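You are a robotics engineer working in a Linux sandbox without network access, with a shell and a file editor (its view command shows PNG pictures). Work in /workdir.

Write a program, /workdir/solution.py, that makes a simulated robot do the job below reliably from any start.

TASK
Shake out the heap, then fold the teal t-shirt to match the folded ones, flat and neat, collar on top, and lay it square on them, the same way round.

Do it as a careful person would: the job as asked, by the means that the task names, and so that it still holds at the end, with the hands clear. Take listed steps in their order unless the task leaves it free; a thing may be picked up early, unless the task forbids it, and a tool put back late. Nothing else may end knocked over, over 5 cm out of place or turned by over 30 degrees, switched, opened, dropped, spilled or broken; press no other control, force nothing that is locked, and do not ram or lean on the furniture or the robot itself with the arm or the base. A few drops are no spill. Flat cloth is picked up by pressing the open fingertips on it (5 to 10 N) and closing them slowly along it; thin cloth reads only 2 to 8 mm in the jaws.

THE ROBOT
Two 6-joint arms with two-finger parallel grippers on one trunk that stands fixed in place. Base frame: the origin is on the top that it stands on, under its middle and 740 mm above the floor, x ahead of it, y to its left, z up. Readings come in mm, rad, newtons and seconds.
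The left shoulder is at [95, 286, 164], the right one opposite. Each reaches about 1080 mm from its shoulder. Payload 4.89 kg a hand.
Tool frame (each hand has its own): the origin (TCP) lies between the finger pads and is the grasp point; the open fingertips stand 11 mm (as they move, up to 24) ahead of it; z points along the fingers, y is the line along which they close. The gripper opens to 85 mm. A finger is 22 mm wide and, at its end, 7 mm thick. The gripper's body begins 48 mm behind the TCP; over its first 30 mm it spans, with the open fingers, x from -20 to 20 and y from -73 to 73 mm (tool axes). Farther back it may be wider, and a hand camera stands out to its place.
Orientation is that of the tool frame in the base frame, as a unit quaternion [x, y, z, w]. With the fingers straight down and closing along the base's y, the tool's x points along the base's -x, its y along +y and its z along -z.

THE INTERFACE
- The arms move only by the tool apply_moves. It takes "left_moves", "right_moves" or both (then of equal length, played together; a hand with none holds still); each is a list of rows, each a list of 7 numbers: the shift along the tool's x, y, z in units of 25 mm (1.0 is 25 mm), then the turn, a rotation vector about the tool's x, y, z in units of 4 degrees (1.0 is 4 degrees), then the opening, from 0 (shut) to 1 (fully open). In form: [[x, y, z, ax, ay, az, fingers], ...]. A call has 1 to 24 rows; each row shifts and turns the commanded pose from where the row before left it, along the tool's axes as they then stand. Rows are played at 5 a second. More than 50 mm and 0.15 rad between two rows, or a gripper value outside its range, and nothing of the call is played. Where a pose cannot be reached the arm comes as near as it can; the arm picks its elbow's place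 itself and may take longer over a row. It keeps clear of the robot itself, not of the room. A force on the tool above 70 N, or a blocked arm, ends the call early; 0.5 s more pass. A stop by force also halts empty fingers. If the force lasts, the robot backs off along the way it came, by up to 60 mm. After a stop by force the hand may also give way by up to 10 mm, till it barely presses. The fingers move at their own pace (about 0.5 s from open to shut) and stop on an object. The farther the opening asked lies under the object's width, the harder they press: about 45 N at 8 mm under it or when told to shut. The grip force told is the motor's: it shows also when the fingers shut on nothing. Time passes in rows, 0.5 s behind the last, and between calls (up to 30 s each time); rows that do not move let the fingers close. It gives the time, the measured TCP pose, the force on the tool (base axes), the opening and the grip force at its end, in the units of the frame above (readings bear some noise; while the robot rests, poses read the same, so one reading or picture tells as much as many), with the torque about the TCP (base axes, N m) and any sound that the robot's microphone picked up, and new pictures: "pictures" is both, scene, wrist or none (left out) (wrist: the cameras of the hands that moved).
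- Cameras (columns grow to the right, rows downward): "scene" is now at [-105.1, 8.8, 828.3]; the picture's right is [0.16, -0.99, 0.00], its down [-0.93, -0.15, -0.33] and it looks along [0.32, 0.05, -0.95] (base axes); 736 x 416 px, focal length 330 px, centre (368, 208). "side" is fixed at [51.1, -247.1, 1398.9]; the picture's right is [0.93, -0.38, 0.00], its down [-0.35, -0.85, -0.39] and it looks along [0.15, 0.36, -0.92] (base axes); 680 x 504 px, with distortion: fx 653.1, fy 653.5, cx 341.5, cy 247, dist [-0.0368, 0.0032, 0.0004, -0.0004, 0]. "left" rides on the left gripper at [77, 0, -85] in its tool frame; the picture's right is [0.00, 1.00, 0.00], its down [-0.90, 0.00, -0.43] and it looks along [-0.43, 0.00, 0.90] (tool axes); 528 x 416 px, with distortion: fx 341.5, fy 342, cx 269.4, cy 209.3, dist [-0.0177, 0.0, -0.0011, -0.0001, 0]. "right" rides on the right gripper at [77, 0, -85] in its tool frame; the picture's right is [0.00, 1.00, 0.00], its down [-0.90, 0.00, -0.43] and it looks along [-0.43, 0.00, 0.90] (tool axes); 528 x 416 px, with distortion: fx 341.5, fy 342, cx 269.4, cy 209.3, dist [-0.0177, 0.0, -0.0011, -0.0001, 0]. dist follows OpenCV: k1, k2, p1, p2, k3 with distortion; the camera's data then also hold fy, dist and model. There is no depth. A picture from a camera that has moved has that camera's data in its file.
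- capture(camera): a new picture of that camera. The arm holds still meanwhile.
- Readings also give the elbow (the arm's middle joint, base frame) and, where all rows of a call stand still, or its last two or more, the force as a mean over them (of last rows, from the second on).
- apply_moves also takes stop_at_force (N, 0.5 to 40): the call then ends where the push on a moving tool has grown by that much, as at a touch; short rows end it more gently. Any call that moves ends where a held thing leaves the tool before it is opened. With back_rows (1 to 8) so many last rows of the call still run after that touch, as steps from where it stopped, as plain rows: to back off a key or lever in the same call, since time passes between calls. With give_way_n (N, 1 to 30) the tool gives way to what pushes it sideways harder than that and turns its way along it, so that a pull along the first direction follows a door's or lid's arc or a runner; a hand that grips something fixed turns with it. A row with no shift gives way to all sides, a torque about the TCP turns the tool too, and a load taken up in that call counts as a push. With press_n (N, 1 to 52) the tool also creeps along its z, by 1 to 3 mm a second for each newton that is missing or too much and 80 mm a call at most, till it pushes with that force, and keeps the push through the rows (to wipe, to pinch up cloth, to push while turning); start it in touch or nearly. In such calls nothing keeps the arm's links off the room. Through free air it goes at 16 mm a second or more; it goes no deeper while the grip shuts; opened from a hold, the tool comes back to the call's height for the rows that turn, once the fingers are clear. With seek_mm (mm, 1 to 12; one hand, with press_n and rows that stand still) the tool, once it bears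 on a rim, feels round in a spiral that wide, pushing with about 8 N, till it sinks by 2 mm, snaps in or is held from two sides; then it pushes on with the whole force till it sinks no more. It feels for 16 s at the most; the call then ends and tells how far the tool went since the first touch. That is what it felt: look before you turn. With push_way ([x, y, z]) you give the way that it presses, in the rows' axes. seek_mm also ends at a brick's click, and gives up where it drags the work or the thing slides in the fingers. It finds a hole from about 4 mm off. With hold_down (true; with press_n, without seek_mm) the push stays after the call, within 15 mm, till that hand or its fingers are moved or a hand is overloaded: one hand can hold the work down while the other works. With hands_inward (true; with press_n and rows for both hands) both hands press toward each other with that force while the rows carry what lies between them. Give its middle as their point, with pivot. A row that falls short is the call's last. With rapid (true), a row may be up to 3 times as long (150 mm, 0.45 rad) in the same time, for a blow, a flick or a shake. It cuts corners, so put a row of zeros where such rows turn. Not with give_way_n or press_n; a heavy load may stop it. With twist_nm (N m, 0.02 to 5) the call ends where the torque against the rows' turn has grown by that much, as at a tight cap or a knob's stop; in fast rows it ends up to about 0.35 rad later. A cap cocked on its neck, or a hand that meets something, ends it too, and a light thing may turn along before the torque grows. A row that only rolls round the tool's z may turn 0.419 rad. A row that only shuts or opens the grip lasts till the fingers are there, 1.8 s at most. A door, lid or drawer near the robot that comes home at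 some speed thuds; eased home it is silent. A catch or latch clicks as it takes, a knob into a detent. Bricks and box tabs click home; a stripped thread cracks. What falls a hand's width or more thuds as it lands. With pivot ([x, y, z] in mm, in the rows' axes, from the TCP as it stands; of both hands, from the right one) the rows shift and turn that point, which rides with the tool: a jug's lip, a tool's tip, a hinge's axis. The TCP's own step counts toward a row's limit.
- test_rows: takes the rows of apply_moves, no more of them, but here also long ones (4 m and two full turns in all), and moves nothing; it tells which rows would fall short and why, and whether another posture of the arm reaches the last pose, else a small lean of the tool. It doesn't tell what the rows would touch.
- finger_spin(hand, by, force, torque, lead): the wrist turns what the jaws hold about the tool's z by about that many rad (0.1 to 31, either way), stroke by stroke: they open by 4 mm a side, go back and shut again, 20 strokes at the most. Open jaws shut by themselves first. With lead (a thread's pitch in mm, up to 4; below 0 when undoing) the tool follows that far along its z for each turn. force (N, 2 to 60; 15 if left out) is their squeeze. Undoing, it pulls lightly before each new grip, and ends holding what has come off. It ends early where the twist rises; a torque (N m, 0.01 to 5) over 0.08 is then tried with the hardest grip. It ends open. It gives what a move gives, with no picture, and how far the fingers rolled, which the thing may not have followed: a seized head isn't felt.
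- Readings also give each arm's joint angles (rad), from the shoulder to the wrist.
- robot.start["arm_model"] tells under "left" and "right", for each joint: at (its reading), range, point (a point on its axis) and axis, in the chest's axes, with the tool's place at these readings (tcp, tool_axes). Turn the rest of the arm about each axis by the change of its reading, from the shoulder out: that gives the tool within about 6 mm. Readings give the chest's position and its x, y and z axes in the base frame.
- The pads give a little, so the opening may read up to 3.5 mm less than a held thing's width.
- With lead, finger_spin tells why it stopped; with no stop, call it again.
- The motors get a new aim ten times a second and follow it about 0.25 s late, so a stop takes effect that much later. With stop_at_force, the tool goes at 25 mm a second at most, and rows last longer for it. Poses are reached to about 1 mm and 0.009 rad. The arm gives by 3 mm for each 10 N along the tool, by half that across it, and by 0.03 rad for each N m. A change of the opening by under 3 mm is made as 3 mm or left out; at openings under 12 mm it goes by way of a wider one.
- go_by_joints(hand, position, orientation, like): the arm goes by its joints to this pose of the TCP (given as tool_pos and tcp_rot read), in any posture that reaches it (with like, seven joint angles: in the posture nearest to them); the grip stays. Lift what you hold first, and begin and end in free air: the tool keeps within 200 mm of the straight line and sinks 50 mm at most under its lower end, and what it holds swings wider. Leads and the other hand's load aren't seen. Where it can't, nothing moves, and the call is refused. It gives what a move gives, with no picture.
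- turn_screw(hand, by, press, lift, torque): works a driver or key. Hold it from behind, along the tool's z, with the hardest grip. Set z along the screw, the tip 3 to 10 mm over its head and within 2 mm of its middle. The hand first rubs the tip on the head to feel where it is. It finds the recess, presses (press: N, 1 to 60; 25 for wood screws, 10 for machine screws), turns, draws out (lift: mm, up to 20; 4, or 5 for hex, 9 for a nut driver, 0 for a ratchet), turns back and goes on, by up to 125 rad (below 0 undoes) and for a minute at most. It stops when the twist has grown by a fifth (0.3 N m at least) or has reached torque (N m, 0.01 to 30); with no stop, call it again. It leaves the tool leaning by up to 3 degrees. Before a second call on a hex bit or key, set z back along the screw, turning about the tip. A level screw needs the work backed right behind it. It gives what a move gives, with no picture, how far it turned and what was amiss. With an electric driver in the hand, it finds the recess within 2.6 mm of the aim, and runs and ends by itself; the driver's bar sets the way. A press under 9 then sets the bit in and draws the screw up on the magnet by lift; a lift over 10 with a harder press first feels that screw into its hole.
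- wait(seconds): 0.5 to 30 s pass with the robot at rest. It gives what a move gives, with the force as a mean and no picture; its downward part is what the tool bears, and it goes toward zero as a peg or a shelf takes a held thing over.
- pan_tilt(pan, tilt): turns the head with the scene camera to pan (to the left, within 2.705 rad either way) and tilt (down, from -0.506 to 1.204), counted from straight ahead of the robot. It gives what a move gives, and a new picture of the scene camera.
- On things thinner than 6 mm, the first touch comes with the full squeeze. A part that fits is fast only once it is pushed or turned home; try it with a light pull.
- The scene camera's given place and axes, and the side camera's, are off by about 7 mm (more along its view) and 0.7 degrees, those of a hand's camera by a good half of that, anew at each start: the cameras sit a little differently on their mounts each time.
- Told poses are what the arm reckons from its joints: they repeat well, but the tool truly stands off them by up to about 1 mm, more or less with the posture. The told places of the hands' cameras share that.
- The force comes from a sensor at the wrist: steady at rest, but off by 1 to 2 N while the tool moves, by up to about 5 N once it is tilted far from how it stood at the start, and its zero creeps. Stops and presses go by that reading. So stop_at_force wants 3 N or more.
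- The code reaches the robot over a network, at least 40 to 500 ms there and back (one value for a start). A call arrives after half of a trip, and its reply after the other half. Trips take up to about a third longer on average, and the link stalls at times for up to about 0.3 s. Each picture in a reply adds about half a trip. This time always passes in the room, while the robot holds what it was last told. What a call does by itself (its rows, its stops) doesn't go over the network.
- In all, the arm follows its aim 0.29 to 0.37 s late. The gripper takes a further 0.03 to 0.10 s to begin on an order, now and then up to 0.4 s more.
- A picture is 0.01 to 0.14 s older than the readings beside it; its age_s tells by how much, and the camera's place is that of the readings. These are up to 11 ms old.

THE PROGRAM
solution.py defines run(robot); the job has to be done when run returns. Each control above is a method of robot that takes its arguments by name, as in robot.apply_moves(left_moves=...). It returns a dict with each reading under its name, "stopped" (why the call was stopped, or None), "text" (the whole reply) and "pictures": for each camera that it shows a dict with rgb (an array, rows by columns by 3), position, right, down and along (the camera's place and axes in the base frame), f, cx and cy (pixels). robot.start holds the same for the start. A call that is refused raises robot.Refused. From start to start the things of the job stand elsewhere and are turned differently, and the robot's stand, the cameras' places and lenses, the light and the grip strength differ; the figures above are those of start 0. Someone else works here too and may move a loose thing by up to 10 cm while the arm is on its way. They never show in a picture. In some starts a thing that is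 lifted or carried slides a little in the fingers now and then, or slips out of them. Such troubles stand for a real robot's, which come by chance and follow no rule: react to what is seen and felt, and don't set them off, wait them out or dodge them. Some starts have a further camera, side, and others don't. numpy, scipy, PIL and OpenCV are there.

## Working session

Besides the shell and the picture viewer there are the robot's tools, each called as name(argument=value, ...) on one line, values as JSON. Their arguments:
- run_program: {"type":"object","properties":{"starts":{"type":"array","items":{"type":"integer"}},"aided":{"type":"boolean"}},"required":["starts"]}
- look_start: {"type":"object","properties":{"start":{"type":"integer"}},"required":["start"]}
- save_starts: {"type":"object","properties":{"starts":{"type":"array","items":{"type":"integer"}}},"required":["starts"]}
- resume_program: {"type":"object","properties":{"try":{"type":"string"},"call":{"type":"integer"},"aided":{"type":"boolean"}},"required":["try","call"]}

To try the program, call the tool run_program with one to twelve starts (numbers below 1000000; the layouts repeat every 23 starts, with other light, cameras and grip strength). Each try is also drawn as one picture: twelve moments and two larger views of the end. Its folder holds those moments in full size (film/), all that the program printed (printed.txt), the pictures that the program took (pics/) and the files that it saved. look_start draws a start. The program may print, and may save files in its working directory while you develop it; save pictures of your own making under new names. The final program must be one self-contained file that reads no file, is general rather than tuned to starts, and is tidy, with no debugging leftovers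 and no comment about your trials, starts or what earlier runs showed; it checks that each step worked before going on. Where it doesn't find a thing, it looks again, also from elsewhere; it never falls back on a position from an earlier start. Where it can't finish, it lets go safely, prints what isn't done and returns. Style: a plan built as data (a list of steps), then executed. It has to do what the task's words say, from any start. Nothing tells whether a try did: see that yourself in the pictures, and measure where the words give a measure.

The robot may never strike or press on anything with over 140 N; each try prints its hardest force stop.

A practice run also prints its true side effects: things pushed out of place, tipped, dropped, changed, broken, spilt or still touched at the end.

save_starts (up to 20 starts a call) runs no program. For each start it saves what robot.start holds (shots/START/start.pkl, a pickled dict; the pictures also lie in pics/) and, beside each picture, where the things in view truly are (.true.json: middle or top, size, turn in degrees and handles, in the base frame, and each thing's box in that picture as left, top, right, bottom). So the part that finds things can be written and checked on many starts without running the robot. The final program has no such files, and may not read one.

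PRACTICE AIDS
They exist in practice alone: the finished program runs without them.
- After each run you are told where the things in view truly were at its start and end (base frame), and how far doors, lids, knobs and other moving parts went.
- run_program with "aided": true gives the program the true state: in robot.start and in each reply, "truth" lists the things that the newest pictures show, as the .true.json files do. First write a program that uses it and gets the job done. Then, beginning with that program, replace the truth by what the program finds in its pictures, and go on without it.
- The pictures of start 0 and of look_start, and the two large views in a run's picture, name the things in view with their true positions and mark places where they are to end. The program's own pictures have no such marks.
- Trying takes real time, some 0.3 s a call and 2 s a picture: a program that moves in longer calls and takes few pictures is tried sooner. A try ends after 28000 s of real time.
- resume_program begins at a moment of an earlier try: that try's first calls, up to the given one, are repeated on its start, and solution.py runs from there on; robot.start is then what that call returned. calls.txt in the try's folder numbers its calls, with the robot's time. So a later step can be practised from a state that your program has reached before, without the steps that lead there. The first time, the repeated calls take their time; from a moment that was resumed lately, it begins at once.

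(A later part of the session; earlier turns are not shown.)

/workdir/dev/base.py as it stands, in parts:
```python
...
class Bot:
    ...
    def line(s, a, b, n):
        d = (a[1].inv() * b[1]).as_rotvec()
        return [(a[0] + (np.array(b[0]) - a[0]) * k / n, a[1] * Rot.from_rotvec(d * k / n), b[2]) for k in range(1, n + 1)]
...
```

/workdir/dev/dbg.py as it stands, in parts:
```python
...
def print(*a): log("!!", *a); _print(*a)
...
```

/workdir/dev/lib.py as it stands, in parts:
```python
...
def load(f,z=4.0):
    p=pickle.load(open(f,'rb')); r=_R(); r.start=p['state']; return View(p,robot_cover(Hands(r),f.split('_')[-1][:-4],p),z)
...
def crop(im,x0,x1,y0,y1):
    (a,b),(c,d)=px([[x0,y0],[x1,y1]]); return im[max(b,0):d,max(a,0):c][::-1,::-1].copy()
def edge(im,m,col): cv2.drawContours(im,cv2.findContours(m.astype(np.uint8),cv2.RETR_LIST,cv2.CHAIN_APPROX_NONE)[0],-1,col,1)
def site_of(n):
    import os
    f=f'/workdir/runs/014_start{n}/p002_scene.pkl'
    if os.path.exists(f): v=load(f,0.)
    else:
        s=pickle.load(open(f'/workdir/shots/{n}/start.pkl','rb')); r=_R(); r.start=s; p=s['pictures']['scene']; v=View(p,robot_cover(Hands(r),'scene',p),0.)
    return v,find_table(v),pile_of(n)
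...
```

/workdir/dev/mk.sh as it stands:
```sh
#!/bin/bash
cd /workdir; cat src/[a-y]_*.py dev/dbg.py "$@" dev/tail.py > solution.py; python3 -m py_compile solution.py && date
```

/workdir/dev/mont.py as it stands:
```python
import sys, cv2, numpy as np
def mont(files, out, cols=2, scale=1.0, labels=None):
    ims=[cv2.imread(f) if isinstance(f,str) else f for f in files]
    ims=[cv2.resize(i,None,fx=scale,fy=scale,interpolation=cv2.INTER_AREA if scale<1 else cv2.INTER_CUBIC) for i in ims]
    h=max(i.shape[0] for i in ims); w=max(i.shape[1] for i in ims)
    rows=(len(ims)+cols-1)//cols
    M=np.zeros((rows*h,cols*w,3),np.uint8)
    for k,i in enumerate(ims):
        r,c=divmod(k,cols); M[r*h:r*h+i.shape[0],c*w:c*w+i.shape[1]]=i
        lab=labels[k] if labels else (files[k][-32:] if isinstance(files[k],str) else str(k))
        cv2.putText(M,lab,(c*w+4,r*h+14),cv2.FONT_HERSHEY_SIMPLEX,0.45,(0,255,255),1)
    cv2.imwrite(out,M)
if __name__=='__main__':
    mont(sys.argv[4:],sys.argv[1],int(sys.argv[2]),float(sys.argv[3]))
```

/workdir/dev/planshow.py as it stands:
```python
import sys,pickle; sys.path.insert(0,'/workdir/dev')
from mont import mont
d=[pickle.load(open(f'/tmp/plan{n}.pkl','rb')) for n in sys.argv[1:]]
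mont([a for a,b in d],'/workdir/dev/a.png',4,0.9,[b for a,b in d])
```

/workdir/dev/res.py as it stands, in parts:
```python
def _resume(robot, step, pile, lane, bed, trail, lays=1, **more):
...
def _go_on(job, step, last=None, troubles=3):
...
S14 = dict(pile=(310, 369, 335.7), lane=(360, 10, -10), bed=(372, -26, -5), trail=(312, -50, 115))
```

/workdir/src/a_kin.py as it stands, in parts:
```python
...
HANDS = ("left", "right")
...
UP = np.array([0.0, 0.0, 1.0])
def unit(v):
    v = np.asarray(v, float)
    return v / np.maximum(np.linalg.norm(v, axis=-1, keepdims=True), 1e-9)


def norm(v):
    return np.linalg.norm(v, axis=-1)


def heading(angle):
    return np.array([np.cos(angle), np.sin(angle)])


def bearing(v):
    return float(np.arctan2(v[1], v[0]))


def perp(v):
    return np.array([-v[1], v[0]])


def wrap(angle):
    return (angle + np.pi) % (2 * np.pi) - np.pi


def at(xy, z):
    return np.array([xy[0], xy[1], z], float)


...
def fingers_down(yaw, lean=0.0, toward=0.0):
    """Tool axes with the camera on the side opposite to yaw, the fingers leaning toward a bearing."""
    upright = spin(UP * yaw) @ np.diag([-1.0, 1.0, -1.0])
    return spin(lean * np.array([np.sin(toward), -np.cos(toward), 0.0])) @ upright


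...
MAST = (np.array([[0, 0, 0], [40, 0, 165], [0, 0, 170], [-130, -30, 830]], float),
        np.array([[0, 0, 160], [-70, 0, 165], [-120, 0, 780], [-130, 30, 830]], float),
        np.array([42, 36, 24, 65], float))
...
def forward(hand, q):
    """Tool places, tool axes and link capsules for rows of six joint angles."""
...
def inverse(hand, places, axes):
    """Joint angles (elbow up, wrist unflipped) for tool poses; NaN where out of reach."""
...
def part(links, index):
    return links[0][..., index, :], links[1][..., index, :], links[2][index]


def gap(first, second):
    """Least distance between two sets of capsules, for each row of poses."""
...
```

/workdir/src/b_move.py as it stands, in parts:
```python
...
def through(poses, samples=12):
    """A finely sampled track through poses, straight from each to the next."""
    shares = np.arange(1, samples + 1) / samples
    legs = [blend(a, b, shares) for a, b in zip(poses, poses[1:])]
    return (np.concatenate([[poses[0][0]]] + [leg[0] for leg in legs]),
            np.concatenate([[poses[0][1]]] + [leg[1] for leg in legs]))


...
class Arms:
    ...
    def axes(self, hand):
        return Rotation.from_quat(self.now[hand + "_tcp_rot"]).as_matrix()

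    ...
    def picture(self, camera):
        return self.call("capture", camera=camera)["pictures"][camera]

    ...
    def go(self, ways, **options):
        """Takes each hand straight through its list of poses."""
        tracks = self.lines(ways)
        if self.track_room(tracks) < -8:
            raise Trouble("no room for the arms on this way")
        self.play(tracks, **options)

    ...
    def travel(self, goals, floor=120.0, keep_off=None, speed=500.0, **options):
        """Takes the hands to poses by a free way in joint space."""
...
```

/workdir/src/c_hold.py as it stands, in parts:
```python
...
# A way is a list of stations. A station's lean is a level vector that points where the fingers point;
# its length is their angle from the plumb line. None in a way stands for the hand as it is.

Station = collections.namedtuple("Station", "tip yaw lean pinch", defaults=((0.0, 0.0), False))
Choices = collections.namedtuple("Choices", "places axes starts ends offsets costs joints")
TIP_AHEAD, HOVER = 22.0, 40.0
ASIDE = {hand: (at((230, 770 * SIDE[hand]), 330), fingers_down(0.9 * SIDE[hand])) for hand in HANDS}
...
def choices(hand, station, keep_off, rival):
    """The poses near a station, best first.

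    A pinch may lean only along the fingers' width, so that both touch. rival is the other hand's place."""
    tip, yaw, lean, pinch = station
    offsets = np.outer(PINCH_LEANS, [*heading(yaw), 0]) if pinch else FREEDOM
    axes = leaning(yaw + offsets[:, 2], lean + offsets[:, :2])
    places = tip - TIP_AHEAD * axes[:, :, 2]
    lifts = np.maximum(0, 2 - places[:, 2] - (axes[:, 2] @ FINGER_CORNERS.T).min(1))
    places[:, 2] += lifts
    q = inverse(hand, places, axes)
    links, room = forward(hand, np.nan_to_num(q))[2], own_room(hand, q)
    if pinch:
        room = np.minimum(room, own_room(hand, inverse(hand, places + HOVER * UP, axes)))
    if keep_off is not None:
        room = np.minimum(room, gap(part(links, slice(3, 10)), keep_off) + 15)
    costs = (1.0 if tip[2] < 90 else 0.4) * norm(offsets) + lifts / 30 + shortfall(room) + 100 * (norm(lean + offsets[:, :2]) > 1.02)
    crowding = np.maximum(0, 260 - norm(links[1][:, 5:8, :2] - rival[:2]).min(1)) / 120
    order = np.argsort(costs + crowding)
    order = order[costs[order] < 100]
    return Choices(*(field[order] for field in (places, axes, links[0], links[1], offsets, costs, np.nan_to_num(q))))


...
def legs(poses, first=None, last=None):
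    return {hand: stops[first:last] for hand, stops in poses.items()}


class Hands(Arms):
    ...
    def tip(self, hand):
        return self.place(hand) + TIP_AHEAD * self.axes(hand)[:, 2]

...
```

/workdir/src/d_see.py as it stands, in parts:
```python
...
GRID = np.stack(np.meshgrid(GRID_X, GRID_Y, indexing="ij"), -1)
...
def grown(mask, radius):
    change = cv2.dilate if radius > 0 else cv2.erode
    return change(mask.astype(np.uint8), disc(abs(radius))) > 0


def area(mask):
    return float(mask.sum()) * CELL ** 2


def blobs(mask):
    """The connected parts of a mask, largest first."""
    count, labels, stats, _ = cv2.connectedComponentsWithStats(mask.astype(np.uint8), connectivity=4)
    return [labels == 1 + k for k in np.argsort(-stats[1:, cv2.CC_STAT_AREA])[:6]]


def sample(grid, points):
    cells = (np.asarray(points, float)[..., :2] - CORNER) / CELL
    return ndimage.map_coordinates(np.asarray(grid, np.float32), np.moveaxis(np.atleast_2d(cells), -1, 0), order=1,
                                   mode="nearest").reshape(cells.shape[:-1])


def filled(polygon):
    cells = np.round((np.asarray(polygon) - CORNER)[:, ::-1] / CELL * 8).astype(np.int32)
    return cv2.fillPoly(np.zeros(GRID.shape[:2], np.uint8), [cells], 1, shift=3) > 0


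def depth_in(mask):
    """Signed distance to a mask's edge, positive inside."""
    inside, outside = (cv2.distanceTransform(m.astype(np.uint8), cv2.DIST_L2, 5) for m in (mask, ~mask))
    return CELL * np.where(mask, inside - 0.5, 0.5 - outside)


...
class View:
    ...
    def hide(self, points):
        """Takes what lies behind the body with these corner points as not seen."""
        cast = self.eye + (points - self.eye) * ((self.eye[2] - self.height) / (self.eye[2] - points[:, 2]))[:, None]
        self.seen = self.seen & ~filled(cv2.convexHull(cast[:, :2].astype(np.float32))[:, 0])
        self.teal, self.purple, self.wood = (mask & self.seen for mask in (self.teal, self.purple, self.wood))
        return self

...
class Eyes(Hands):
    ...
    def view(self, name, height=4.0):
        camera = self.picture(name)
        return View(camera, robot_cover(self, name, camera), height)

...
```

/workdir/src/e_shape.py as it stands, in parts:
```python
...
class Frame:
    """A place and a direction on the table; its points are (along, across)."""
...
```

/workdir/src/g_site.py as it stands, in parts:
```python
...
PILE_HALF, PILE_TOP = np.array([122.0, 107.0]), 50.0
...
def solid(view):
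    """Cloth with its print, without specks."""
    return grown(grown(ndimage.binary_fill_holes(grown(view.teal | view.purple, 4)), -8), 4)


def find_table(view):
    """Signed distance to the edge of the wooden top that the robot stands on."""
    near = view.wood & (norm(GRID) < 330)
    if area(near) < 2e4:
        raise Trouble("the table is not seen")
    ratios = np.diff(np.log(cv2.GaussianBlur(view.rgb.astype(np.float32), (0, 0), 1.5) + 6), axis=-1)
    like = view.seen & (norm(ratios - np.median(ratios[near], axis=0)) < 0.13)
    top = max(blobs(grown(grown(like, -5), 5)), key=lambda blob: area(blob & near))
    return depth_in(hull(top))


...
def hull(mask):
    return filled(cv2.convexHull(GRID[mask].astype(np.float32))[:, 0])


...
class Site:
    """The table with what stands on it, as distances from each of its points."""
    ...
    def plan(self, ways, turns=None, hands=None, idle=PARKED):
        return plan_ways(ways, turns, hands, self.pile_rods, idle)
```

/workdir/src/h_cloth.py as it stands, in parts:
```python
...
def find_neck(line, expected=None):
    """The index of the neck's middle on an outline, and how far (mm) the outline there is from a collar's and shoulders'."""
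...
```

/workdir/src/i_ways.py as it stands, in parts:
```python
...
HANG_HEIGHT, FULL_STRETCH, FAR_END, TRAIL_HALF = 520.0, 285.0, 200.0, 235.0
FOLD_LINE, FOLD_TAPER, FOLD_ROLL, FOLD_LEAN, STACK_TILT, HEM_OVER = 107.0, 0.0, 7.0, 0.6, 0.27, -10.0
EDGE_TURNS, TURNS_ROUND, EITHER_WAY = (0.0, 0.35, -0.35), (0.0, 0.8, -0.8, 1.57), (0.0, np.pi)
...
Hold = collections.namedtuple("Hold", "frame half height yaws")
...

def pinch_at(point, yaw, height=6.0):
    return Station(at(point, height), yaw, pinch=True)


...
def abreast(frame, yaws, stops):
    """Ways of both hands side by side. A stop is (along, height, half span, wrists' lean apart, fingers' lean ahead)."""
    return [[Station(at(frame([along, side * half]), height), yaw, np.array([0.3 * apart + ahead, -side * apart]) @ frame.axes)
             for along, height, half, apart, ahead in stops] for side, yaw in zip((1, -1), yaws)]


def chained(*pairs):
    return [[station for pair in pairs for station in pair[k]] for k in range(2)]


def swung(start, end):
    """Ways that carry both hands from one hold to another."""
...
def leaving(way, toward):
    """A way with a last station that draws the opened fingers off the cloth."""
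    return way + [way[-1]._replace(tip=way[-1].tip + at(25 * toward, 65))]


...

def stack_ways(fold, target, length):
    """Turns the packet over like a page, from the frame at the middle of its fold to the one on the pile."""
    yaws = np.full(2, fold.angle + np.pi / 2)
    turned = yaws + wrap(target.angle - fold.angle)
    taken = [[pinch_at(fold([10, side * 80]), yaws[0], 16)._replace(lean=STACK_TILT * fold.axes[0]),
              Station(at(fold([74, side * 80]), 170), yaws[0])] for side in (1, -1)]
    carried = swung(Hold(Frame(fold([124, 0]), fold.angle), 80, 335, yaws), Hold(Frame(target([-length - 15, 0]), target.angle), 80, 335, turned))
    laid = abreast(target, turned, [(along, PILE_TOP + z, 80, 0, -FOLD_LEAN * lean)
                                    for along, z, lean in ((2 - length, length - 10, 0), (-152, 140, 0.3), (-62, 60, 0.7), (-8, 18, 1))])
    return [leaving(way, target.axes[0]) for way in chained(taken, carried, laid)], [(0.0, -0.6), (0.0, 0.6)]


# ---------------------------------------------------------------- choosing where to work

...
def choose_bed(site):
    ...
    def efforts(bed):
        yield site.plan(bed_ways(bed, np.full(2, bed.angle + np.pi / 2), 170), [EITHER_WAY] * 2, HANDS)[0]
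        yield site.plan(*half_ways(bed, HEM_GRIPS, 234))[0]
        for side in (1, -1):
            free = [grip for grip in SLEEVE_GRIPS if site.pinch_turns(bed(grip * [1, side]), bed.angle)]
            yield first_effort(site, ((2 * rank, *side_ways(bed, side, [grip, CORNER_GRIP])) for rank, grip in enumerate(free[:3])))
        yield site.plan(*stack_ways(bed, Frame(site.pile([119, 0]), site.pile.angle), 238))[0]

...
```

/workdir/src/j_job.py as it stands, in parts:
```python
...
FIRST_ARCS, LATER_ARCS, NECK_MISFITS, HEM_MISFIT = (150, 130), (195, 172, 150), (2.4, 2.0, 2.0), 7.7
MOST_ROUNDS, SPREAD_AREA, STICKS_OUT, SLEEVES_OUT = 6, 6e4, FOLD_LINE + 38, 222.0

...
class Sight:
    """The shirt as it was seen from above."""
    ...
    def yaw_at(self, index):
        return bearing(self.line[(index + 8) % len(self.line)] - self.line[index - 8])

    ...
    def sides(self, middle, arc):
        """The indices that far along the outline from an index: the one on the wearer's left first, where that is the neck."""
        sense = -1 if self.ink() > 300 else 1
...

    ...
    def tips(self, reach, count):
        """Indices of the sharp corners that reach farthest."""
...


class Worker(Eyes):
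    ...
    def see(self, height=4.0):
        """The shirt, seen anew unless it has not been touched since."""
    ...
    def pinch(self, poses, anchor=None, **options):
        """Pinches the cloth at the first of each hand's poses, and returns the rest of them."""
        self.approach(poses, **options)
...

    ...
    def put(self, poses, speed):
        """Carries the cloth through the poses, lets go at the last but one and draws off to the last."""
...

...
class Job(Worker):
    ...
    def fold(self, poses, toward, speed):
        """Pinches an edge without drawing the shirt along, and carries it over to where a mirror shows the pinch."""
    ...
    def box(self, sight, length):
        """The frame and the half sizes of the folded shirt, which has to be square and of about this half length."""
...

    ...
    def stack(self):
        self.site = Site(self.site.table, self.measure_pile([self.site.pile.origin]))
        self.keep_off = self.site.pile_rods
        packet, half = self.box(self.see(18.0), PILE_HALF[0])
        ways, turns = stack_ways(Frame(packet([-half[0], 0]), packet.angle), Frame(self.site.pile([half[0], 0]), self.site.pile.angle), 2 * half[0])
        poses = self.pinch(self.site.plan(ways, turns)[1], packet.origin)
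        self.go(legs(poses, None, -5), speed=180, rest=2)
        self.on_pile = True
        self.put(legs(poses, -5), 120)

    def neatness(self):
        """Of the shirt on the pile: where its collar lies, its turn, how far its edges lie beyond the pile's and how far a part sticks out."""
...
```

View /workdir/dev/a.png

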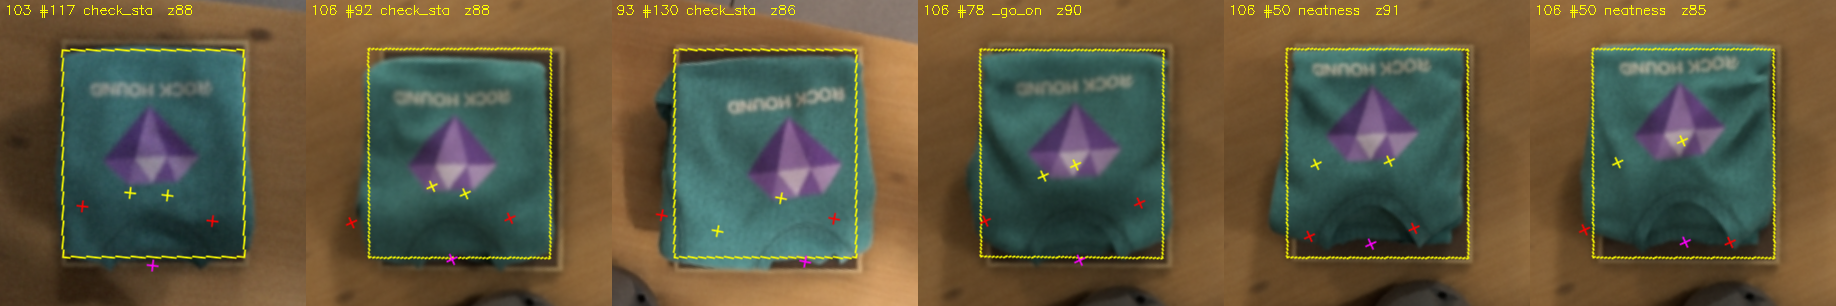

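```bash
cd /workdir && python3 - <<'E'
s=open('src/c_hold.py').read()
s=s.replace('''# its length is their angle from the plumb line. None in a way stands for the hand as it is.

Station = collections.namedtuple("Station", "tip yaw lean pinch", defaults=((0.0, 0.0), False))''','''# its length is their angle from the plumb line. Its load is the capsules of hanging cloth that the arm
# should not brush. None in a way stands for the hand as it is.

Station = collections.namedtuple("Station", "tip yaw lean pinch load", defaults=((0.0, 0.0), False, None))''')
s=s.replace("tip, yaw, lean, pinch = station","tip, yaw, lean, pinch, load = station")
s=s.replace('''    crowding = np.maximum''','''    if load is not None:
        costs += np.clip(22 - gap(part(links, slice(0, 5)), load), 0, 90) / 14
    crowding = np.maximum''')
open('src/c_hold.py','w').write(s)
s=open('src/i_ways.py').read()
a=s.index("def stack_ways"); b=s.index("# ---------------------------------------------------------------- choosing where")
s=s[:a]+'''def laden(ways, length):
    """The ways of two hands with the packet hanging between them."""
    loads = []
    for left, right in zip(*ways):
        tops = np.linspace(left.tip, right.tip, 6) + np.outer(np.linspace(8, -8, 6), unit(left.tip - right.tip))
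        loads.append((tops - 50 * UP, np.c_[tops[:, :2], np.maximum(PILE_TOP + 20, tops[:, 2] - length + 30)], np.full(6, 20.0)))
    return [[station._replace(load=load) for station, load in zip(way, loads)] for way in ways]


def stack_ways(fold, target, length):
    """Turns the packet over like a page, from the frame at the middle of its fold to the one on the pile."""
    yaws = np.full(2, fold.angle + np.pi / 2)
    turned = yaws + wrap(target.angle - fold.angle)
    taken = [[pinch_at(fold([10, side * STACK_HALF]), yaws[0], 16)._replace(lean=STACK_TILT * fold.axes[0]),
              Station(at(fold([74, side * STACK_HALF]), 170), yaws[0])] for side in (1, -1)]
    carried = swung(Hold(Frame(fold([124, 0]), fold.angle), STACK_HALF, 335, yaws),
                    Hold(Frame(target([-90, 0]), target.angle), STACK_HALF, 335, turned))
    laid = abreast(target, turned, [(along, PILE_TOP + z, STACK_HALF, 0, -FOLD_LEAN * lean) for along, z, lean in
                                    ((-length, length + 25, 0.7), (8 - length, length - 15, 0.7), (-152, 140, 0.7), (-62, 60, 0.8), (-8, 18, 1))])
    return [leaving(way, target.axes[0]) for way in chained(taken, laden(chained(carried, laid), length))], [(0.0, -0.6), (0.0, 0.6)]


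'''+s[b:]
s=s.replace("FOLD_LINE, FOLD_TAPER, FOLD_ROLL, FOLD_LEAN, STACK_TILT, HEM_OVER = 107.0, 0.0, 7.0, 0.6, 0.27, -10.0","FOLD_LINE, FOLD_TAPER, FOLD_ROLL, FOLD_LEAN = 102.0, 0.012, 7.0, 0.6\nHEM_OVER, STACK_TILT, STACK_HALF = 8.0, 0.27, 80.0")
open('src/i_ways.py','w').write(s)
E
cat > dev/t14.py <<'E'
exec(open('/workdir/dev/lib.py').read())
import time
for n in map(int,sys.argv[1:]):
    v,table,G=site_of(n); site=Site(table,G); lane,bed=[f and Frame(*f) for f in pickle.load(open(f'/tmp/frames{n}.pkl','rb'))]
    if bed is None: continue
    t=time.time(); ways,turns=stack_ways(Frame(bed([12,0]),bed.angle),Frame(G([116,0]),G.angle),228); c,poses=site.plan(ways,turns)
    if not poses: print(n,'none'); continue
    tr={h:through(poses[h][2:-1],6) for h in HANDS}; tips={h:tr[h][0]+TIP_AHEAD*tr[h][1][:,:,2] for h in HANDS}
    W=laden([[Station(p,0) for p in tips[h]] for h in HANDS],228); g=[]
    for k,st in enumerate(W[0]):
        g.append(min([gap(part(forward(h,inverse(h,tr[h][0][k],tr[h][1][k]))[2],slice(0,5)),st.load)[0] for h in HANDS]+[gap(MAST,st.load)]))
    g=np.array(g); lean=lambda h:[round(float(np.arccos(-a[2,2])),1) for p,a in poses[h][-7:-1]]
    print(n,'cost %.1f min %.0f'%(c,g.min()),g[::6].round().astype(int).tolist(),lean('left'),lean('right'),'%.1fs'%(time.time()-t),flush=True)
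E
export OMP_NUM_THREADS=1; (python3 dev/t14.py 0 1 2 3 4 5 6 7 8 9 11 > /tmp/a.txt & python3 dev/t14.py 12 13 14 15 16 17 18 19 20 21 22 > /tmp/b.txt; wait); cat /tmp/a.txt /tmp/b.txt
```

```text
0 cost 3.7 min 188 [188, 259, 251, 245, 246, 250, 240, 189] [0.6, 0.5, 0.5, 0.5, 0.6, 0.6] [0.4, 0.5, 0.5, 0.5, 0.6, 0.7] 0.8s
1 cost 3.4 min 23 [150, 261, 110, 23, 31, 85, 186, 240] [0.3, 0.6, 0.6, 0.6, 0.8, 0.6] [0.4, 0.4, 0.4, 0.4, 0.5, 0.6] 0.7s
2 cost 3.7 min 140 [238, 256, 178, 140, 145, 187, 244, 195] [0.6, 0.7, 0.7, 0.7, 0.6, 0.6] [0.8, 0.6, 0.6, 0.6, 0.5, 0.7] 0.7s
3 cost 3.1 min 140 [224, 251, 195, 140, 145, 196, 247, 199] [0.6, 0.7, 0.7, 0.7, 0.6, 0.6] [0.4, 0.5, 0.5, 0.5, 0.5, 0.7] 0.7s
4 cost 3.7 min 30 [314, 262, 71, 30, 38, 52, 165, 229] [0.3, 0.6, 0.6, 0.6, 0.8, 0.7] [0.6, 0.6, 0.6, 0.5, 0.5, 0.6] 0.7s
5 cost 4.6 min 18 [218, 221, 50, 18, 22, 55, 110, 181] [0.1, 0.4, 0.4, 0.3, 0.5, 0.6] [0.6, 0.6, 0.6, 0.5, 0.5, 0.6] 0.8s
6 cost 11.9 min 47 [189, 194, 108, 130, 53, 136, 130, 81, 47, 53] [0.6, 0.4, 0.4, 0.5, 0.1, 0.2] [0.4, 0.6, 0.6, 0.4, 1.0, 0.7] 0.7s
7 cost 3.1 min 169 [169, 215, 258, 201, 208, 255, 252, 201] [0.4, 0.5, 0.5, 0.7, 0.6, 0.6] [0.4, 0.6, 0.6, 0.6, 0.6, 0.7] 1.0s
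8 cost 2.9 min 199 [212, 263, 228, 199, 211, 253, 246, 200] [0.6, 0.7, 0.7, 0.7, 0.6, 0.7] [0.4, 0.5, 0.5, 0.5, 0.5, 0.6] 0.8s
9 cost 3.0 min 199 [199, 268, 272, 203, 217, 262, 254, 214] [0.5, 0.7, 0.7, 0.7, 0.8, 0.8] [0.4, 0.4, 0.4, 0.4, 0.5, 0.6] 0.9s
11 cost 3.5 min 48 [315, 258, 169, 48, 57, 127, 245, 225] [0.4, 0.5, 0.5, 0.6, 0.6, 0.6] [0.4, 0.4, 0.4, 0.4, 0.5, 0.4] 0.7s
12 cost 3.6 min 27 [315, 308, 99, 27, 36, 95, 211, 220] [0.4, 0.7, 0.7, 0.8, 0.8, 0.6] [0.6, 0.6, 0.6, 0.6, 0.5, 0.6] 0.8s
13 cost 3.1 min 23 [252, 294, 146, 23, 33, 103, 223, 235] [0.4, 0.4, 0.4, 0.5, 0.5, 0.6] [0.4, 0.5, 0.5, 0.5, 0.5, 0.7] 0.9s
14 cost 4.9 min 11 [316, 262, 64, 11, 19, 55, 174, 209] [0.6, 1.0, 1.0, 0.6, 0.6, 0.6] [0.6, 0.7, 0.7, 0.5, 0.6, 0.7] 0.8s
15 cost 3.0 min 134 [207, 239, 256, 134, 143, 219, 277, 214] [0.6, 0.6, 0.6, 0.6, 0.6, 0.6] [0.4, 0.4, 0.4, 0.4, 0.5, 0.6] 0.8s
16 cost 3.1 min 31 [315, 280, 147, 31, 41, 115, 229, 229] [0.4, 0.6, 0.6, 0.7, 0.8, 0.6] [0.4, 0.4, 0.4, 0.4, 0.5, 0.6] 0.9s
17 cost 3.5 min 152 [168, 213, 264, 152, 161, 235, 278, 212] [0.4, 0.5, 0.5, 0.5, 0.6, 0.6] [0.4, 0.5, 0.5, 0.5, 0.5, 0.6] 1.0s
18 cost 5.4 min 34 [252, 209, 76, 34, 42, 60, 181, 219] [0.4, 0.8, 0.8, 0.6, 0.6, 0.6] [0.6, 0.6, 0.6, 0.6, 0.6, 0.4] 0.6s
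19 cost 3.3 min 187 [187, 250, 269, 195, 204, 278, 278, 213] [0.4, 0.6, 0.6, 0.6, 0.6, 0.6] [0.4, 0.4, 0.4, 0.4, 0.5, 0.6] 1.0s
20 cost 3.5 min 22 [315, 245, 128, 22, 31, 109, 220, 236] [0.4, 0.5, 0.5, 0.5, 0.6, 0.6] [0.4, 0.4, 0.4, 0.4, 0.2, 0.2] 0.8s
21 cost 3.3 min 22 [314, 281, 103, 22, 30, 80, 198, 209] [0.6, 0.6, 0.6, 0.5, 0.6, 0.6] [0.6, 0.7, 0.7, 0.5, 0.6, 0.6] 0.9s
22 none
```

```bash
cd /workdir && cat > /tmp/q10.py <<'E'
exec(open('/workdir/dev/lib.py').read())
for n in (6,22):
    v,table,G=site_of(n); site=Site(table,G); lane,bed=[f and Frame(*f) for f in pickle.load(open(f'/tmp/frames{n}.pkl','rb'))]
    ways,turns=stack_ways(Frame(bed([12,0]),bed.angle),Frame(G([116,0]),G.angle),228)
    print(n,G.origin,np.degrees(G.angle))
    for order in (HANDS,HANDS[::-1]):
      for k,h in enumerate(order):
        for turn in turns[k]:
          for flip in (0,np.pi):
            print(order[0],h,turn,round(flip),[len(choices(h,s._replace(yaw=s.yaw+turn+flip),site.pile_rods,o.tip).costs) for s,o in zip(ways[k],ways[1-k])])
    print([s.tip.round().tolist() for s in ways[0]]);print([s.tip.round().tolist() for s in ways[1]])
    c,poses=site.plan(ways,turns)
    if poses:
        for h in poses: print(h,[(p+22*a[:,2]).round().tolist()[:2]+[round(float(np.arccos(-a[2,2])),1),round(np.degrees(bearing(a[:,2])))] for p,a in poses[h]])
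E
python3 /tmp/q10.py
```

```text
6 [ 168. -214.] -191.0
left left 0.0 0 [4, 82, 86, 62, 93, 87, 45, 71, 71, 73, 63, 27, 24]
left left 0.0 3 [5, 90, 90, 96, 96, 84, 30, 48, 48, 49, 42, 16, 15]
left left -0.6 0 [5, 90, 90, 69, 70, 87, 45, 71, 71, 73, 63, 27, 24]
left left -0.6 3 [5, 89, 88, 95, 96, 87, 43, 72, 72, 74, 59, 24, 19]
left right 0.0 0 [11, 90, 69, 81, 65, 66, 68, 71, 68, 58, 24, 4, 12]
left right 0.0 3 [11, 90, 69, 84, 99, 99, 93, 88, 88, 79, 53, 27, 36]
left right 0.6 0 [11, 89, 68, 56, 65, 71, 87, 89, 88, 76, 28, 4, 15]
left right 0.6 3 [11, 90, 69, 84, 99, 99, 93, 88, 87, 79, 57, 29, 40]
right right 0.0 0 [9, 72, 39, 90, 75, 56, 29, 56, 56, 35, 19, 28, 39]
right right 0.0 3 [9, 72, 39, 90, 96, 84, 33, 59, 59, 43, 17, 30, 51]
right right -0.6 0 [8, 72, 39, 89, 96, 61, 25, 44, 44, 32, 18, 33, 50]
right right -0.6 3 [8, 48, 26, 88, 96, 84, 33, 59, 59, 45, 17, 32, 51]
right left 0.0 0 [6, 74, 76, 66, 77, 99, 90, 89, 87, 74, 33, 13, 14]
right left 0.0 3 [9, 99, 99, 99, 99, 99, 67, 64, 62, 50, 22, 9, 9]
right left 0.6 0 [0, 64, 65, 68, 98, 99, 90, 89, 87, 75, 33, 13, 14]
right left 0.6 3 [10, 99, 99, 99, 99, 92, 59, 58, 56, 50, 26, 9, 10]
[[296.0, 280.0, 16.0], [349.0, 317.0, 170.0], [390.0, 346.0, 335.0], [288.0, 187.0, 335.0], [211.0, 19.0, 335.0], [160.0, -144.0, 335.0], [127.0, -288.0, 335.0], [263.0, -314.0, 303.0], [255.0, -312.0, 263.0], [188.0, -299.0, 190.0], [100.0, -282.0, 110.0], [47.0, -272.0, 68.0], [22.0, -267.0, 133.0]]
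[[388.0, 149.0, 16.0], [440.0, 186.0, 170.0], [481.0, 214.0, 335.0], [437.0, 128.0, 335.0], [367.0, 52.0, 335.0], [272.0, -30.0, 335.0], [158.0, -131.0, 335.0], [293.0, -157.0, 303.0], [285.0, -155.0, 263.0], [219.0, -142.0, 190.0], [130.0, -125.0, 110.0], [77.0, -115.0, 68.0], [53.0, -110.0, 133.0]]
left [[388.0, 149.0, 0.7, 101], [440.0, 186.0, 0.4, 90], [481.0, 214.0, 0.5, 129], [437.0, 128.0, 0.9, 97], [367.0, 52.0, 0.5, -151], [272.0, -30.0, 0.6, -141], [158.0, -131.0, 0.6, -128], [293.0, -157.0, 0.4, -65], [285.0, -155.0, 0.4, -65], [219.0, -142.0, 0.5, -90], [130.0, -125.0, 0.1, -140], [77.0, -115.0, 0.2, -152], [53.0, -110.0, 0.2, -152]]
right [[296.0, 280.0, 0.8, 74], [349.0, 317.0, 0.8, 0], [390.0, 346.0, 0.8, 38], [288.0, 187.0, 0.9, 38], [211.0, 19.0, 0.4, 14], [160.0, -144.0, 0.3, 35], [127.0, -288.0, 0.4, -21], [263.0, -314.0, 0.6, -21], [255.0, -312.0, 0.6, -21], [188.0, -299.0, 0.4, -36], [100.0, -282.0, 1.0, -30], [47.0, -272.0, 0.7, -27], [22.0, -267.0, 0.7, -27]]
22 [ 182. -212.] -188.0
left left 0.0 0 [3, 77, 82, 59, 95, 90, 45, 71, 71, 73, 60, 36, 30]
left left 0.0 3 [5, 87, 86, 90, 96, 87, 29, 48, 48, 50, 37, 22, 20]
left left -0.6 0 [4, 87, 87, 63, 70, 90, 45, 71, 71, 73, 60, 36, 30]
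left left -0.6 3 [4, 85, 84, 90, 96, 90, 43, 72, 72, 75, 54, 28, 22]
left right 0.0 0 [11, 90, 63, 81, 63, 62, 67, 74, 73, 60, 27, 5, 12]
left right 0.0 3 [11, 90, 63, 84, 96, 99, 93, 88, 88, 79, 53, 30, 41]
left right 0.6 0 [11, 88, 62, 55, 62, 75, 89, 89, 89, 79, 35, 6, 20]
left right 0.6 3 [11, 90, 63, 84, 96, 99, 93, 88, 88, 79, 54, 32, 42]
right right 0.0 0 [8, 72, 30, 87, 72, 59, 36, 58, 57, 38, 17, 20, 32]
right right 0.0 3 [8, 72, 30, 87, 96, 87, 39, 58, 59, 44, 15, 20, 36]
right right -0.6 0 [7, 72, 30, 86, 95, 61, 31, 47, 47, 30, 17, 24, 36]
right right -0.6 3 [7, 48, 20, 86, 96, 87, 39, 59, 59, 45, 15, 21, 35]
right left 0.0 0 [5, 72, 75, 64, 79, 99, 90, 88, 88, 77, 37, 14, 15]
right left 0.0 3 [9, 99, 99, 99, 99, 99, 64, 63, 62, 53, 26, 9, 10]
right left 0.6 0 [0, 65, 64, 72, 98, 99, 90, 89, 89, 78, 33, 13, 15]
right left 0.6 3 [10, 99, 99, 99, 99, 90, 59, 60, 60, 51, 26, 9, 10]
[[265.0, 295.0, 16.0], [314.0, 337.0, 170.0], [353.0, 369.0, 335.0], [266.0, 202.0, 335.0], [203.0, 27.0, 335.0], [166.0, -140.0, 335.0], [145.0, -288.0, 335.0], [282.0, -307.0, 303.0], [274.0, -306.0, 263.0], [207.0, -296.0, 190.0], [117.0, -284.0, 110.0], [64.0, -276.0, 68.0], [39.0, -273.0, 133.0]]
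[[368.0, 173.0, 16.0], [417.0, 214.0, 170.0], [456.0, 246.0, 335.0], [419.0, 155.0, 335.0], [357.0, 72.0, 335.0], [271.0, -19.0, 335.0], [167.0, -129.0, 335.0], [304.0, -148.0, 303.0], [296.0, -147.0, 263.0], [229.0, -138.0, 190.0], [140.0, -125.0, 110.0], [86.0, -118.0, 68.0], [61.0, -114.0, 133.0]]
```

```bash
cd /workdir && python3 - <<'E'
s=open('src/i_ways.py').read()
s=s.replace("def stack_ways(fold, target, length):","def stack_ways(fold, target, length, most_lean):")
s=s.replace("STACK_HALF, 0, -FOLD_LEAN * lean)","STACK_HALF, 0, -most_lean * lean)")
s=s.replace('''

# ---------------------------------------------------------------- choosing where''','''

def plan_stack(site, fold, length):
    """The cost and the poses of taking a packet by its fold and laying it on the pile."""
    target = Frame(site.pile([PILE_HALF[0] - 5, 0]), site.pile.angle)
    return min((site.plan(*stack_ways(fold, target, length, lean)) for lean in (FOLD_LEAN, 0.0)), key=lambda plan: plan[0])


# ---------------------------------------------------------------- choosing where''')
s=s.replace("yield site.plan(*stack_ways(bed, Frame(site.pile([119, 0]), site.pile.angle), 238))[0]","yield plan_stack(site, Frame(bed([12, 0]), bed.angle), 228)[0]")
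open('src/i_ways.py','w').write(s)
s=open('dev/t14.py').read()
s=s.replace("ways,turns=stack_ways(Frame(bed([12,0]),bed.angle),Frame(G([116,0]),G.angle),228); c,poses=site.plan(ways,turns)","c,poses=plan_stack(site,Frame(bed([12,0]),bed.angle),228)")
open('dev/t14.py','w').write(s)
E
export OMP_NUM_THREADS=1; python3 dev/t14.py 6 22 14 18 5; (python3 dev/t4.py 6 & python3 dev/t4.py 22; wait);  python3 dev/t14.py 6 22; python3 dev/planshow.py 6 22 10 15
```

```text
6 cost 10.6 min 47 [189, 152, 107, 130, 53, 102, 94, 64, 47, 53] [0.6, 0.4, 0.4, 0.4, 0.4, 0.6] [0.4, 0.0, 0.0, 0.2, 0.8, 0.6] 1.5s
22 none
14 cost 4.7 min 12 [316, 263, 65, 12, 20, 57, 175, 209] [0.6, 1.0, 1.0, 0.6, 0.6, 0.6] [0.6, 0.7, 0.7, 0.5, 0.6, 0.7] 1.5s
18 cost 5.0 min 25 [252, 210, 77, 28, 37, 37, 146, 224] [0.4, 0.6, 0.6, 0.2, 0.4, 0.0] [0.6, 0.6, 0.6, 0.4, 0.4, 0.2] 1.4s
5 cost 3.9 min 26 [218, 221, 52, 26, 29, 52, 126, 178] [0.1, 0.4, 0.4, 0.2, 0.0, 0.0] [0.4, 0.2, 0.2, 0.4, 0.4, 0.4] 1.4s
6 lane 0 [372  46] bed 35 [324 202] 3+40s
22 lane 5 [348  64] bed 35 [324 208] 3+73s
6 cost 10.6 min 47 [189, 152, 107, 130, 53, 102, 94, 64, 47, 53] [0.6, 0.4, 0.4, 0.4, 0.4, 0.6] [0.4, 0.0, 0.0, 0.2, 0.8, 0.6] 1.5s
22 cost 10.9 min 27 [189, 151, 115, 138, 27, 95, 119, 56, 52, 48] [0.6, 0.4, 0.4, 0.4, 0.4, 0.6] [0.1, 0.2, 0.0, 0.0, 0.8, 0.8] 2.0s
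```

View /workdir/dev/a.png

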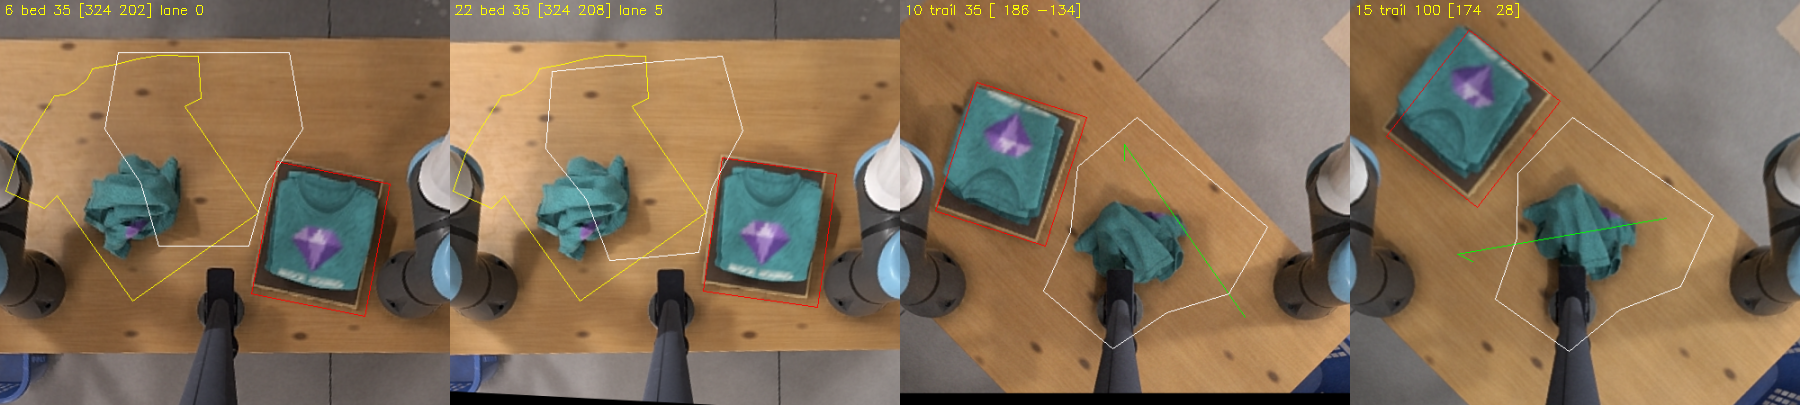

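```bash
cd /workdir && cat > /tmp/q11.py <<'E'
exec(open('/workdir/dev/lib.py').read())
v=load('/workdir/runs/018_start106/p004_right.pkl'); table=find_table(load('/workdir/runs/018_start106/p002_scene.pkl',0.)); site=Site(table,Frame((310,369),np.radians(335.7)))
cloth=blobs(solid(v.hide(site.pile_box)))[0]; s=Sight(v,cloth); neck,m=find_neck(s.line)
for arc in (195,172,150):
    spots=s.sides(neck,arc); yaws=[s.yaw_at(k) for k in spots]; grips=s.line[spots]+8*np.array([perp(heading(y)) for y in yaws])
    print(arc,grips.round(),[sample(table,g+np.outer([-25,25],perp(heading(y)))).round() for g,y in zip(grips,yaws)])
im=v.rgb[...,::-1].copy(); edge(im,table>0,(0,0,255)); cv2.imwrite('/workdir/dev/a.png',cv2.resize(crop(im,0,750,-450,450),None,fx=1.5,fy=1.5))
E
python3 /tmp/q11.py
```

```text
195 [[ 569.  126.]
 [ 537. -220.]] [array([ 55., 101.], dtype=float32), array([-5., 44.], dtype=float32)]
172 [[ 574.  107.]
 [ 546. -200.]] [array([48., 97.], dtype=float32), array([-8., 41.], dtype=float32)]
150 [[ 582.   85.]
 [ 557. -180.]] [array([42., 84.], dtype=float32), array([-12.,  36.], dtype=float32)]
```

View /workdir/dev/a.png

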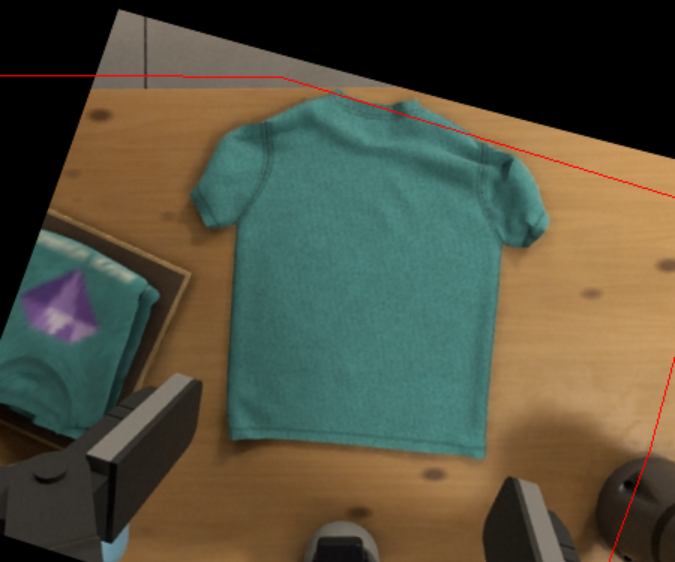

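```bash
cd /workdir && python3 - <<'E'
s=open('src/g_site.py').read()
s=s.replace('''    like = view.seen & (norm(ratios - np.median(ratios[near], axis=0)) < 0.13)
    top = max(blobs(grown(grown(like, -5), 5)), key=lambda blob: area(blob & near))
    return depth_in(hull(top))''','''    like = grown(grown(view.seen & (norm(ratios - np.median(ratios[near], axis=0)) < 0.13), -5), 5)
    top = max(blobs(like | grown(solid(view), 20)), key=lambda blob: area(blob & near))
    return depth_in(hull(top & like))''')
open('src/g_site.py','w').write(s)
E
cat > /tmp/q12.py <<'E'
exec(open('/workdir/dev/lib.py').read())
fs=['/workdir/runs/018_start106/p002_scene.pkl']+sorted(glob.glob('/workdir/runs/01[57]_start*/p002_scene.pkl'))
ims=[];labs=[]
for f in fs[:24]:
    v=load(f,0.); t=find_table(v); im=v.rgb[...,::-1].copy(); edge(im,t>0,(0,0,255)); ims.append(cv2.resize(im[::-1,::-1],None,fx=.39,fy=.39,interpolation=cv2.INTER_AREA)); labs.append(f.split('/')[-2])
mont(ims,'/workdir/dev/a.png',6,1,labs)
E
python3 /tmp/q12.py
```

```text
(no output)
```

View /workdir/dev/a.png

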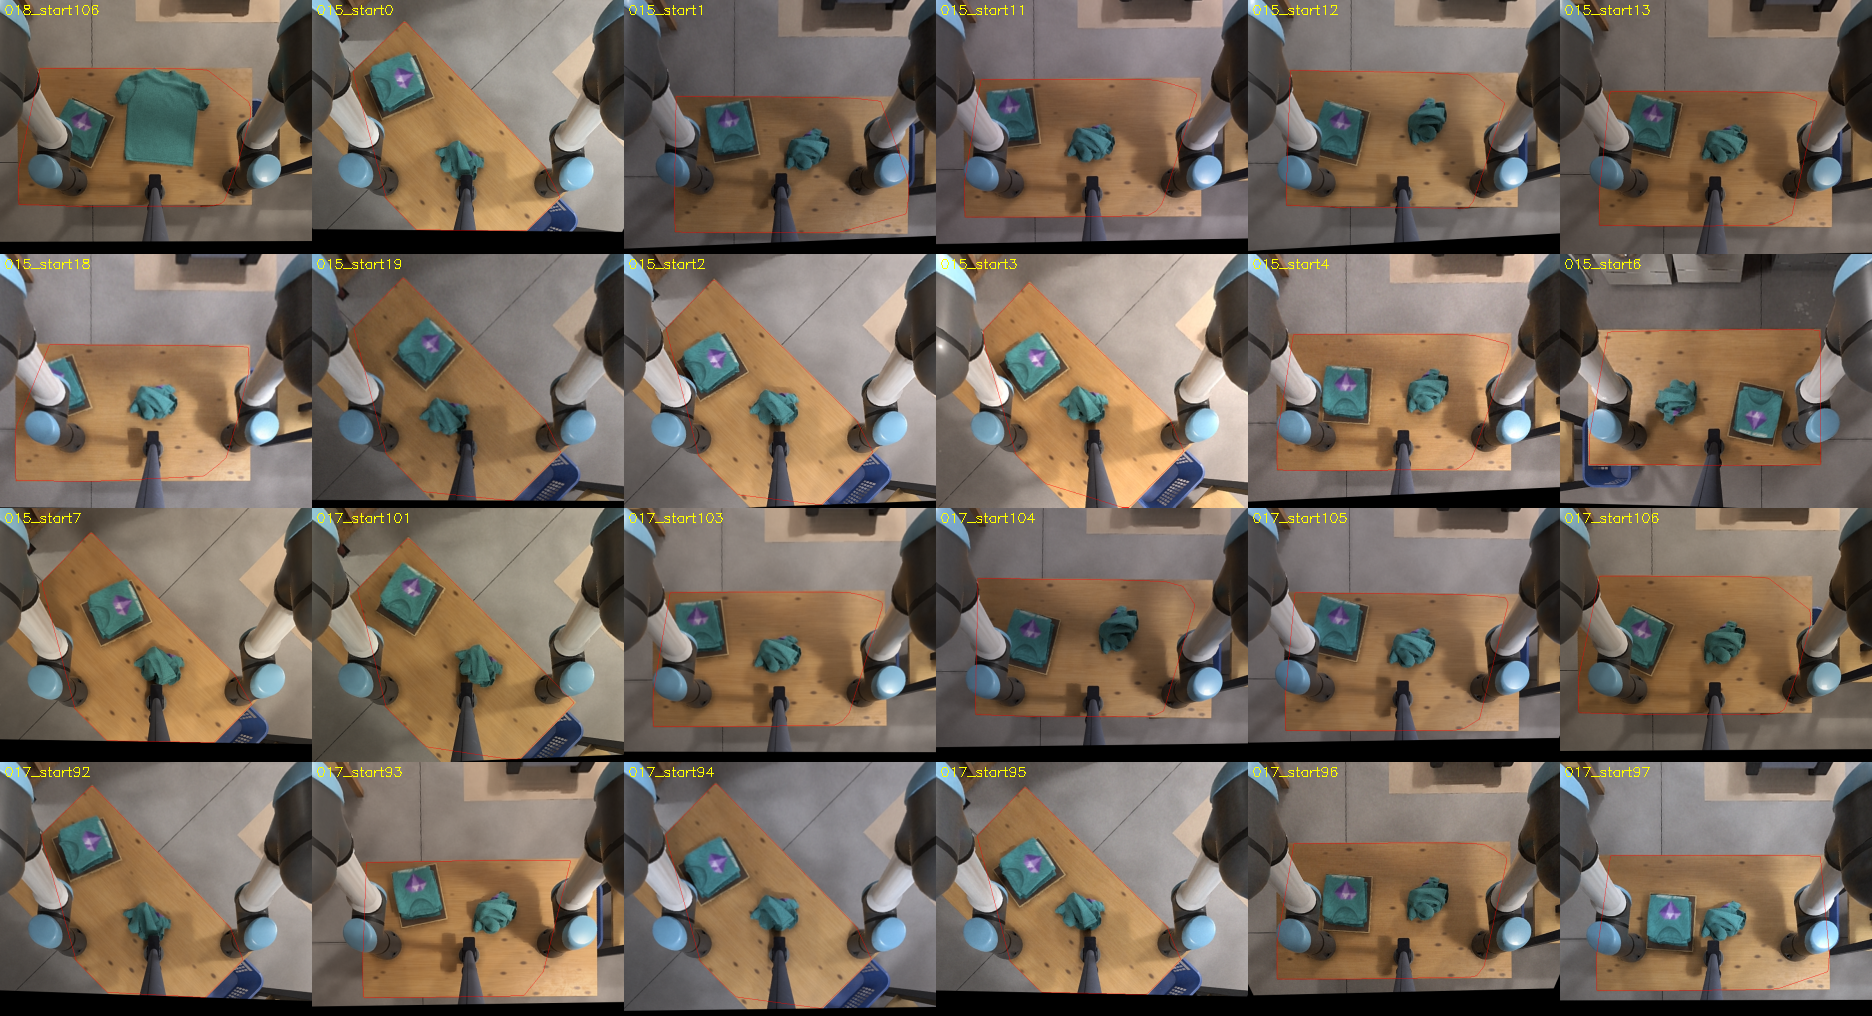

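```bash
cd /workdir && python3 - <<'E'
s=open('src/g_site.py').read()
s=s.replace("    return depth_in(hull(top & like))","    return depth_in(filled(cv2.boxPoints(cv2.minAreaRect(GRID[top & like].astype(np.float32)))))")
open('src/g_site.py','w').write(s)
s=open('src/i_ways.py').read()
s=s.replace("def pinch_at(point, yaw, height=6.0):","def pinch_at(point, yaw, height=3.0):")
s=s.replace("yaws[0], 16)._replace(lean=STACK_TILT","yaws[0], 12)._replace(lean=STACK_TILT")
open('src/i_ways.py','w').write(s)
s=open('src/j_job.py').read()
s=s.replace('''        ways, turns = stack_ways(Frame(packet([-half[0], 0]), packet.angle), Frame(self.site.pile([half[0], 0]), self.site.pile.angle), 2 * half[0])
        poses = self.pinch(self.site.plan(ways, turns)[1], packet.origin)
''','''        poses = self.pinch(plan_stack(self.site, Frame(packet([-half[0], 0]), packet.angle), PACKET_LENGTH)[1], packet.origin)
''')
s=s.replace("MOST_ROUNDS, SPREAD_AREA,","PACKET_LENGTH = 228.0\nMOST_ROUNDS, SPREAD_AREA,")
open('src/j_job.py','w').write(s)
E
python3 /tmp/q12.py; cp dev/a.png dev/b.png
cat > dev/r1.py <<'E'
def shots(job, cams=("left", "right", "scene")):
    for c in cams: job.picture(c)
def stack2(self):
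    packet, half = self.box(self.see(18.0), PILE_HALF[0])
    poses = self.pinch(plan_stack(self.site, Frame(packet([-half[0], 0]), packet.angle), PACKET_LENGTH)[1], packet.origin)
    self.go(legs(poses, None, -5), speed=180, rest=2)
    shots(self)
    self.go(legs(poses, -5, -3), speed=120)
    shots(self)
    self.put(legs(poses, -3), 120)
def run(robot):
    job = _resume(robot, None, **S14)
    _go_on(job, "check that it lies flat", "fold it in half")
    stack2(job)
    job.neatness()
    job.travel({"right": (at(job.site.pile([60, -330]), 150), fingers_down(job.site.pile.angle+np.pi/2, 0.8, job.site.pile.angle+np.pi/2)), "left": ASIDE["left"]})
    shots(job, ["right"])
E
dev/mk.sh dev/res.py dev/r1.py
```

```text
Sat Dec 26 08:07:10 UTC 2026
```

resume_program(try="017_start106", call=56, aided=true)

```text
start 106: the program ran to its end; ended at 288 s after 49 calls; force stops 0; side effects: none; picture: runs/021_start106/film.png
truly, at the start (base frame, mm): teal t-shirt middle [288.0, -47.0, 30.0], its own corners (two of the hem, then the upper outer ends) [[209.0, -37.0, 2.0], [281.0, -77.0, 5.0], [287.0, -134.0, 1.0], [222.0, 34.0, 1.0]], the middle of its top edge [390.0, -59.0, 9.0], 18% lying open; folded teal t-shirt middle [311.0, 369.0, 40.0], turned 66.0 degrees; folded teal t-shirt middle [301.0, 365.0, 19.0], turned 64.0 degrees; shirt display board middle [305.0, 369.0, 5.0], turned 65.0 degrees
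truly, at the end (base frame, mm): teal t-shirt middle [329.0, 369.0, 64.0], its own corners (two of the hem, then the upper outer ends) [[196.0, 346.0, 60.0], [254.0, 503.0, 58.0], [341.0, 434.0, 69.0], [330.0, 360.0, 64.0]], the middle of its top edge [218.0, 412.0, 52.0], 29% lying open; folded teal t-shirt middle [311.0, 369.0, 40.0], turned 66.0 degrees; folded teal t-shirt middle [301.0, 365.0, 19.0], turned 64.0 degrees; shirt display board middle [305.0, 369.0, 5.0], turned 65.0 degrees
```

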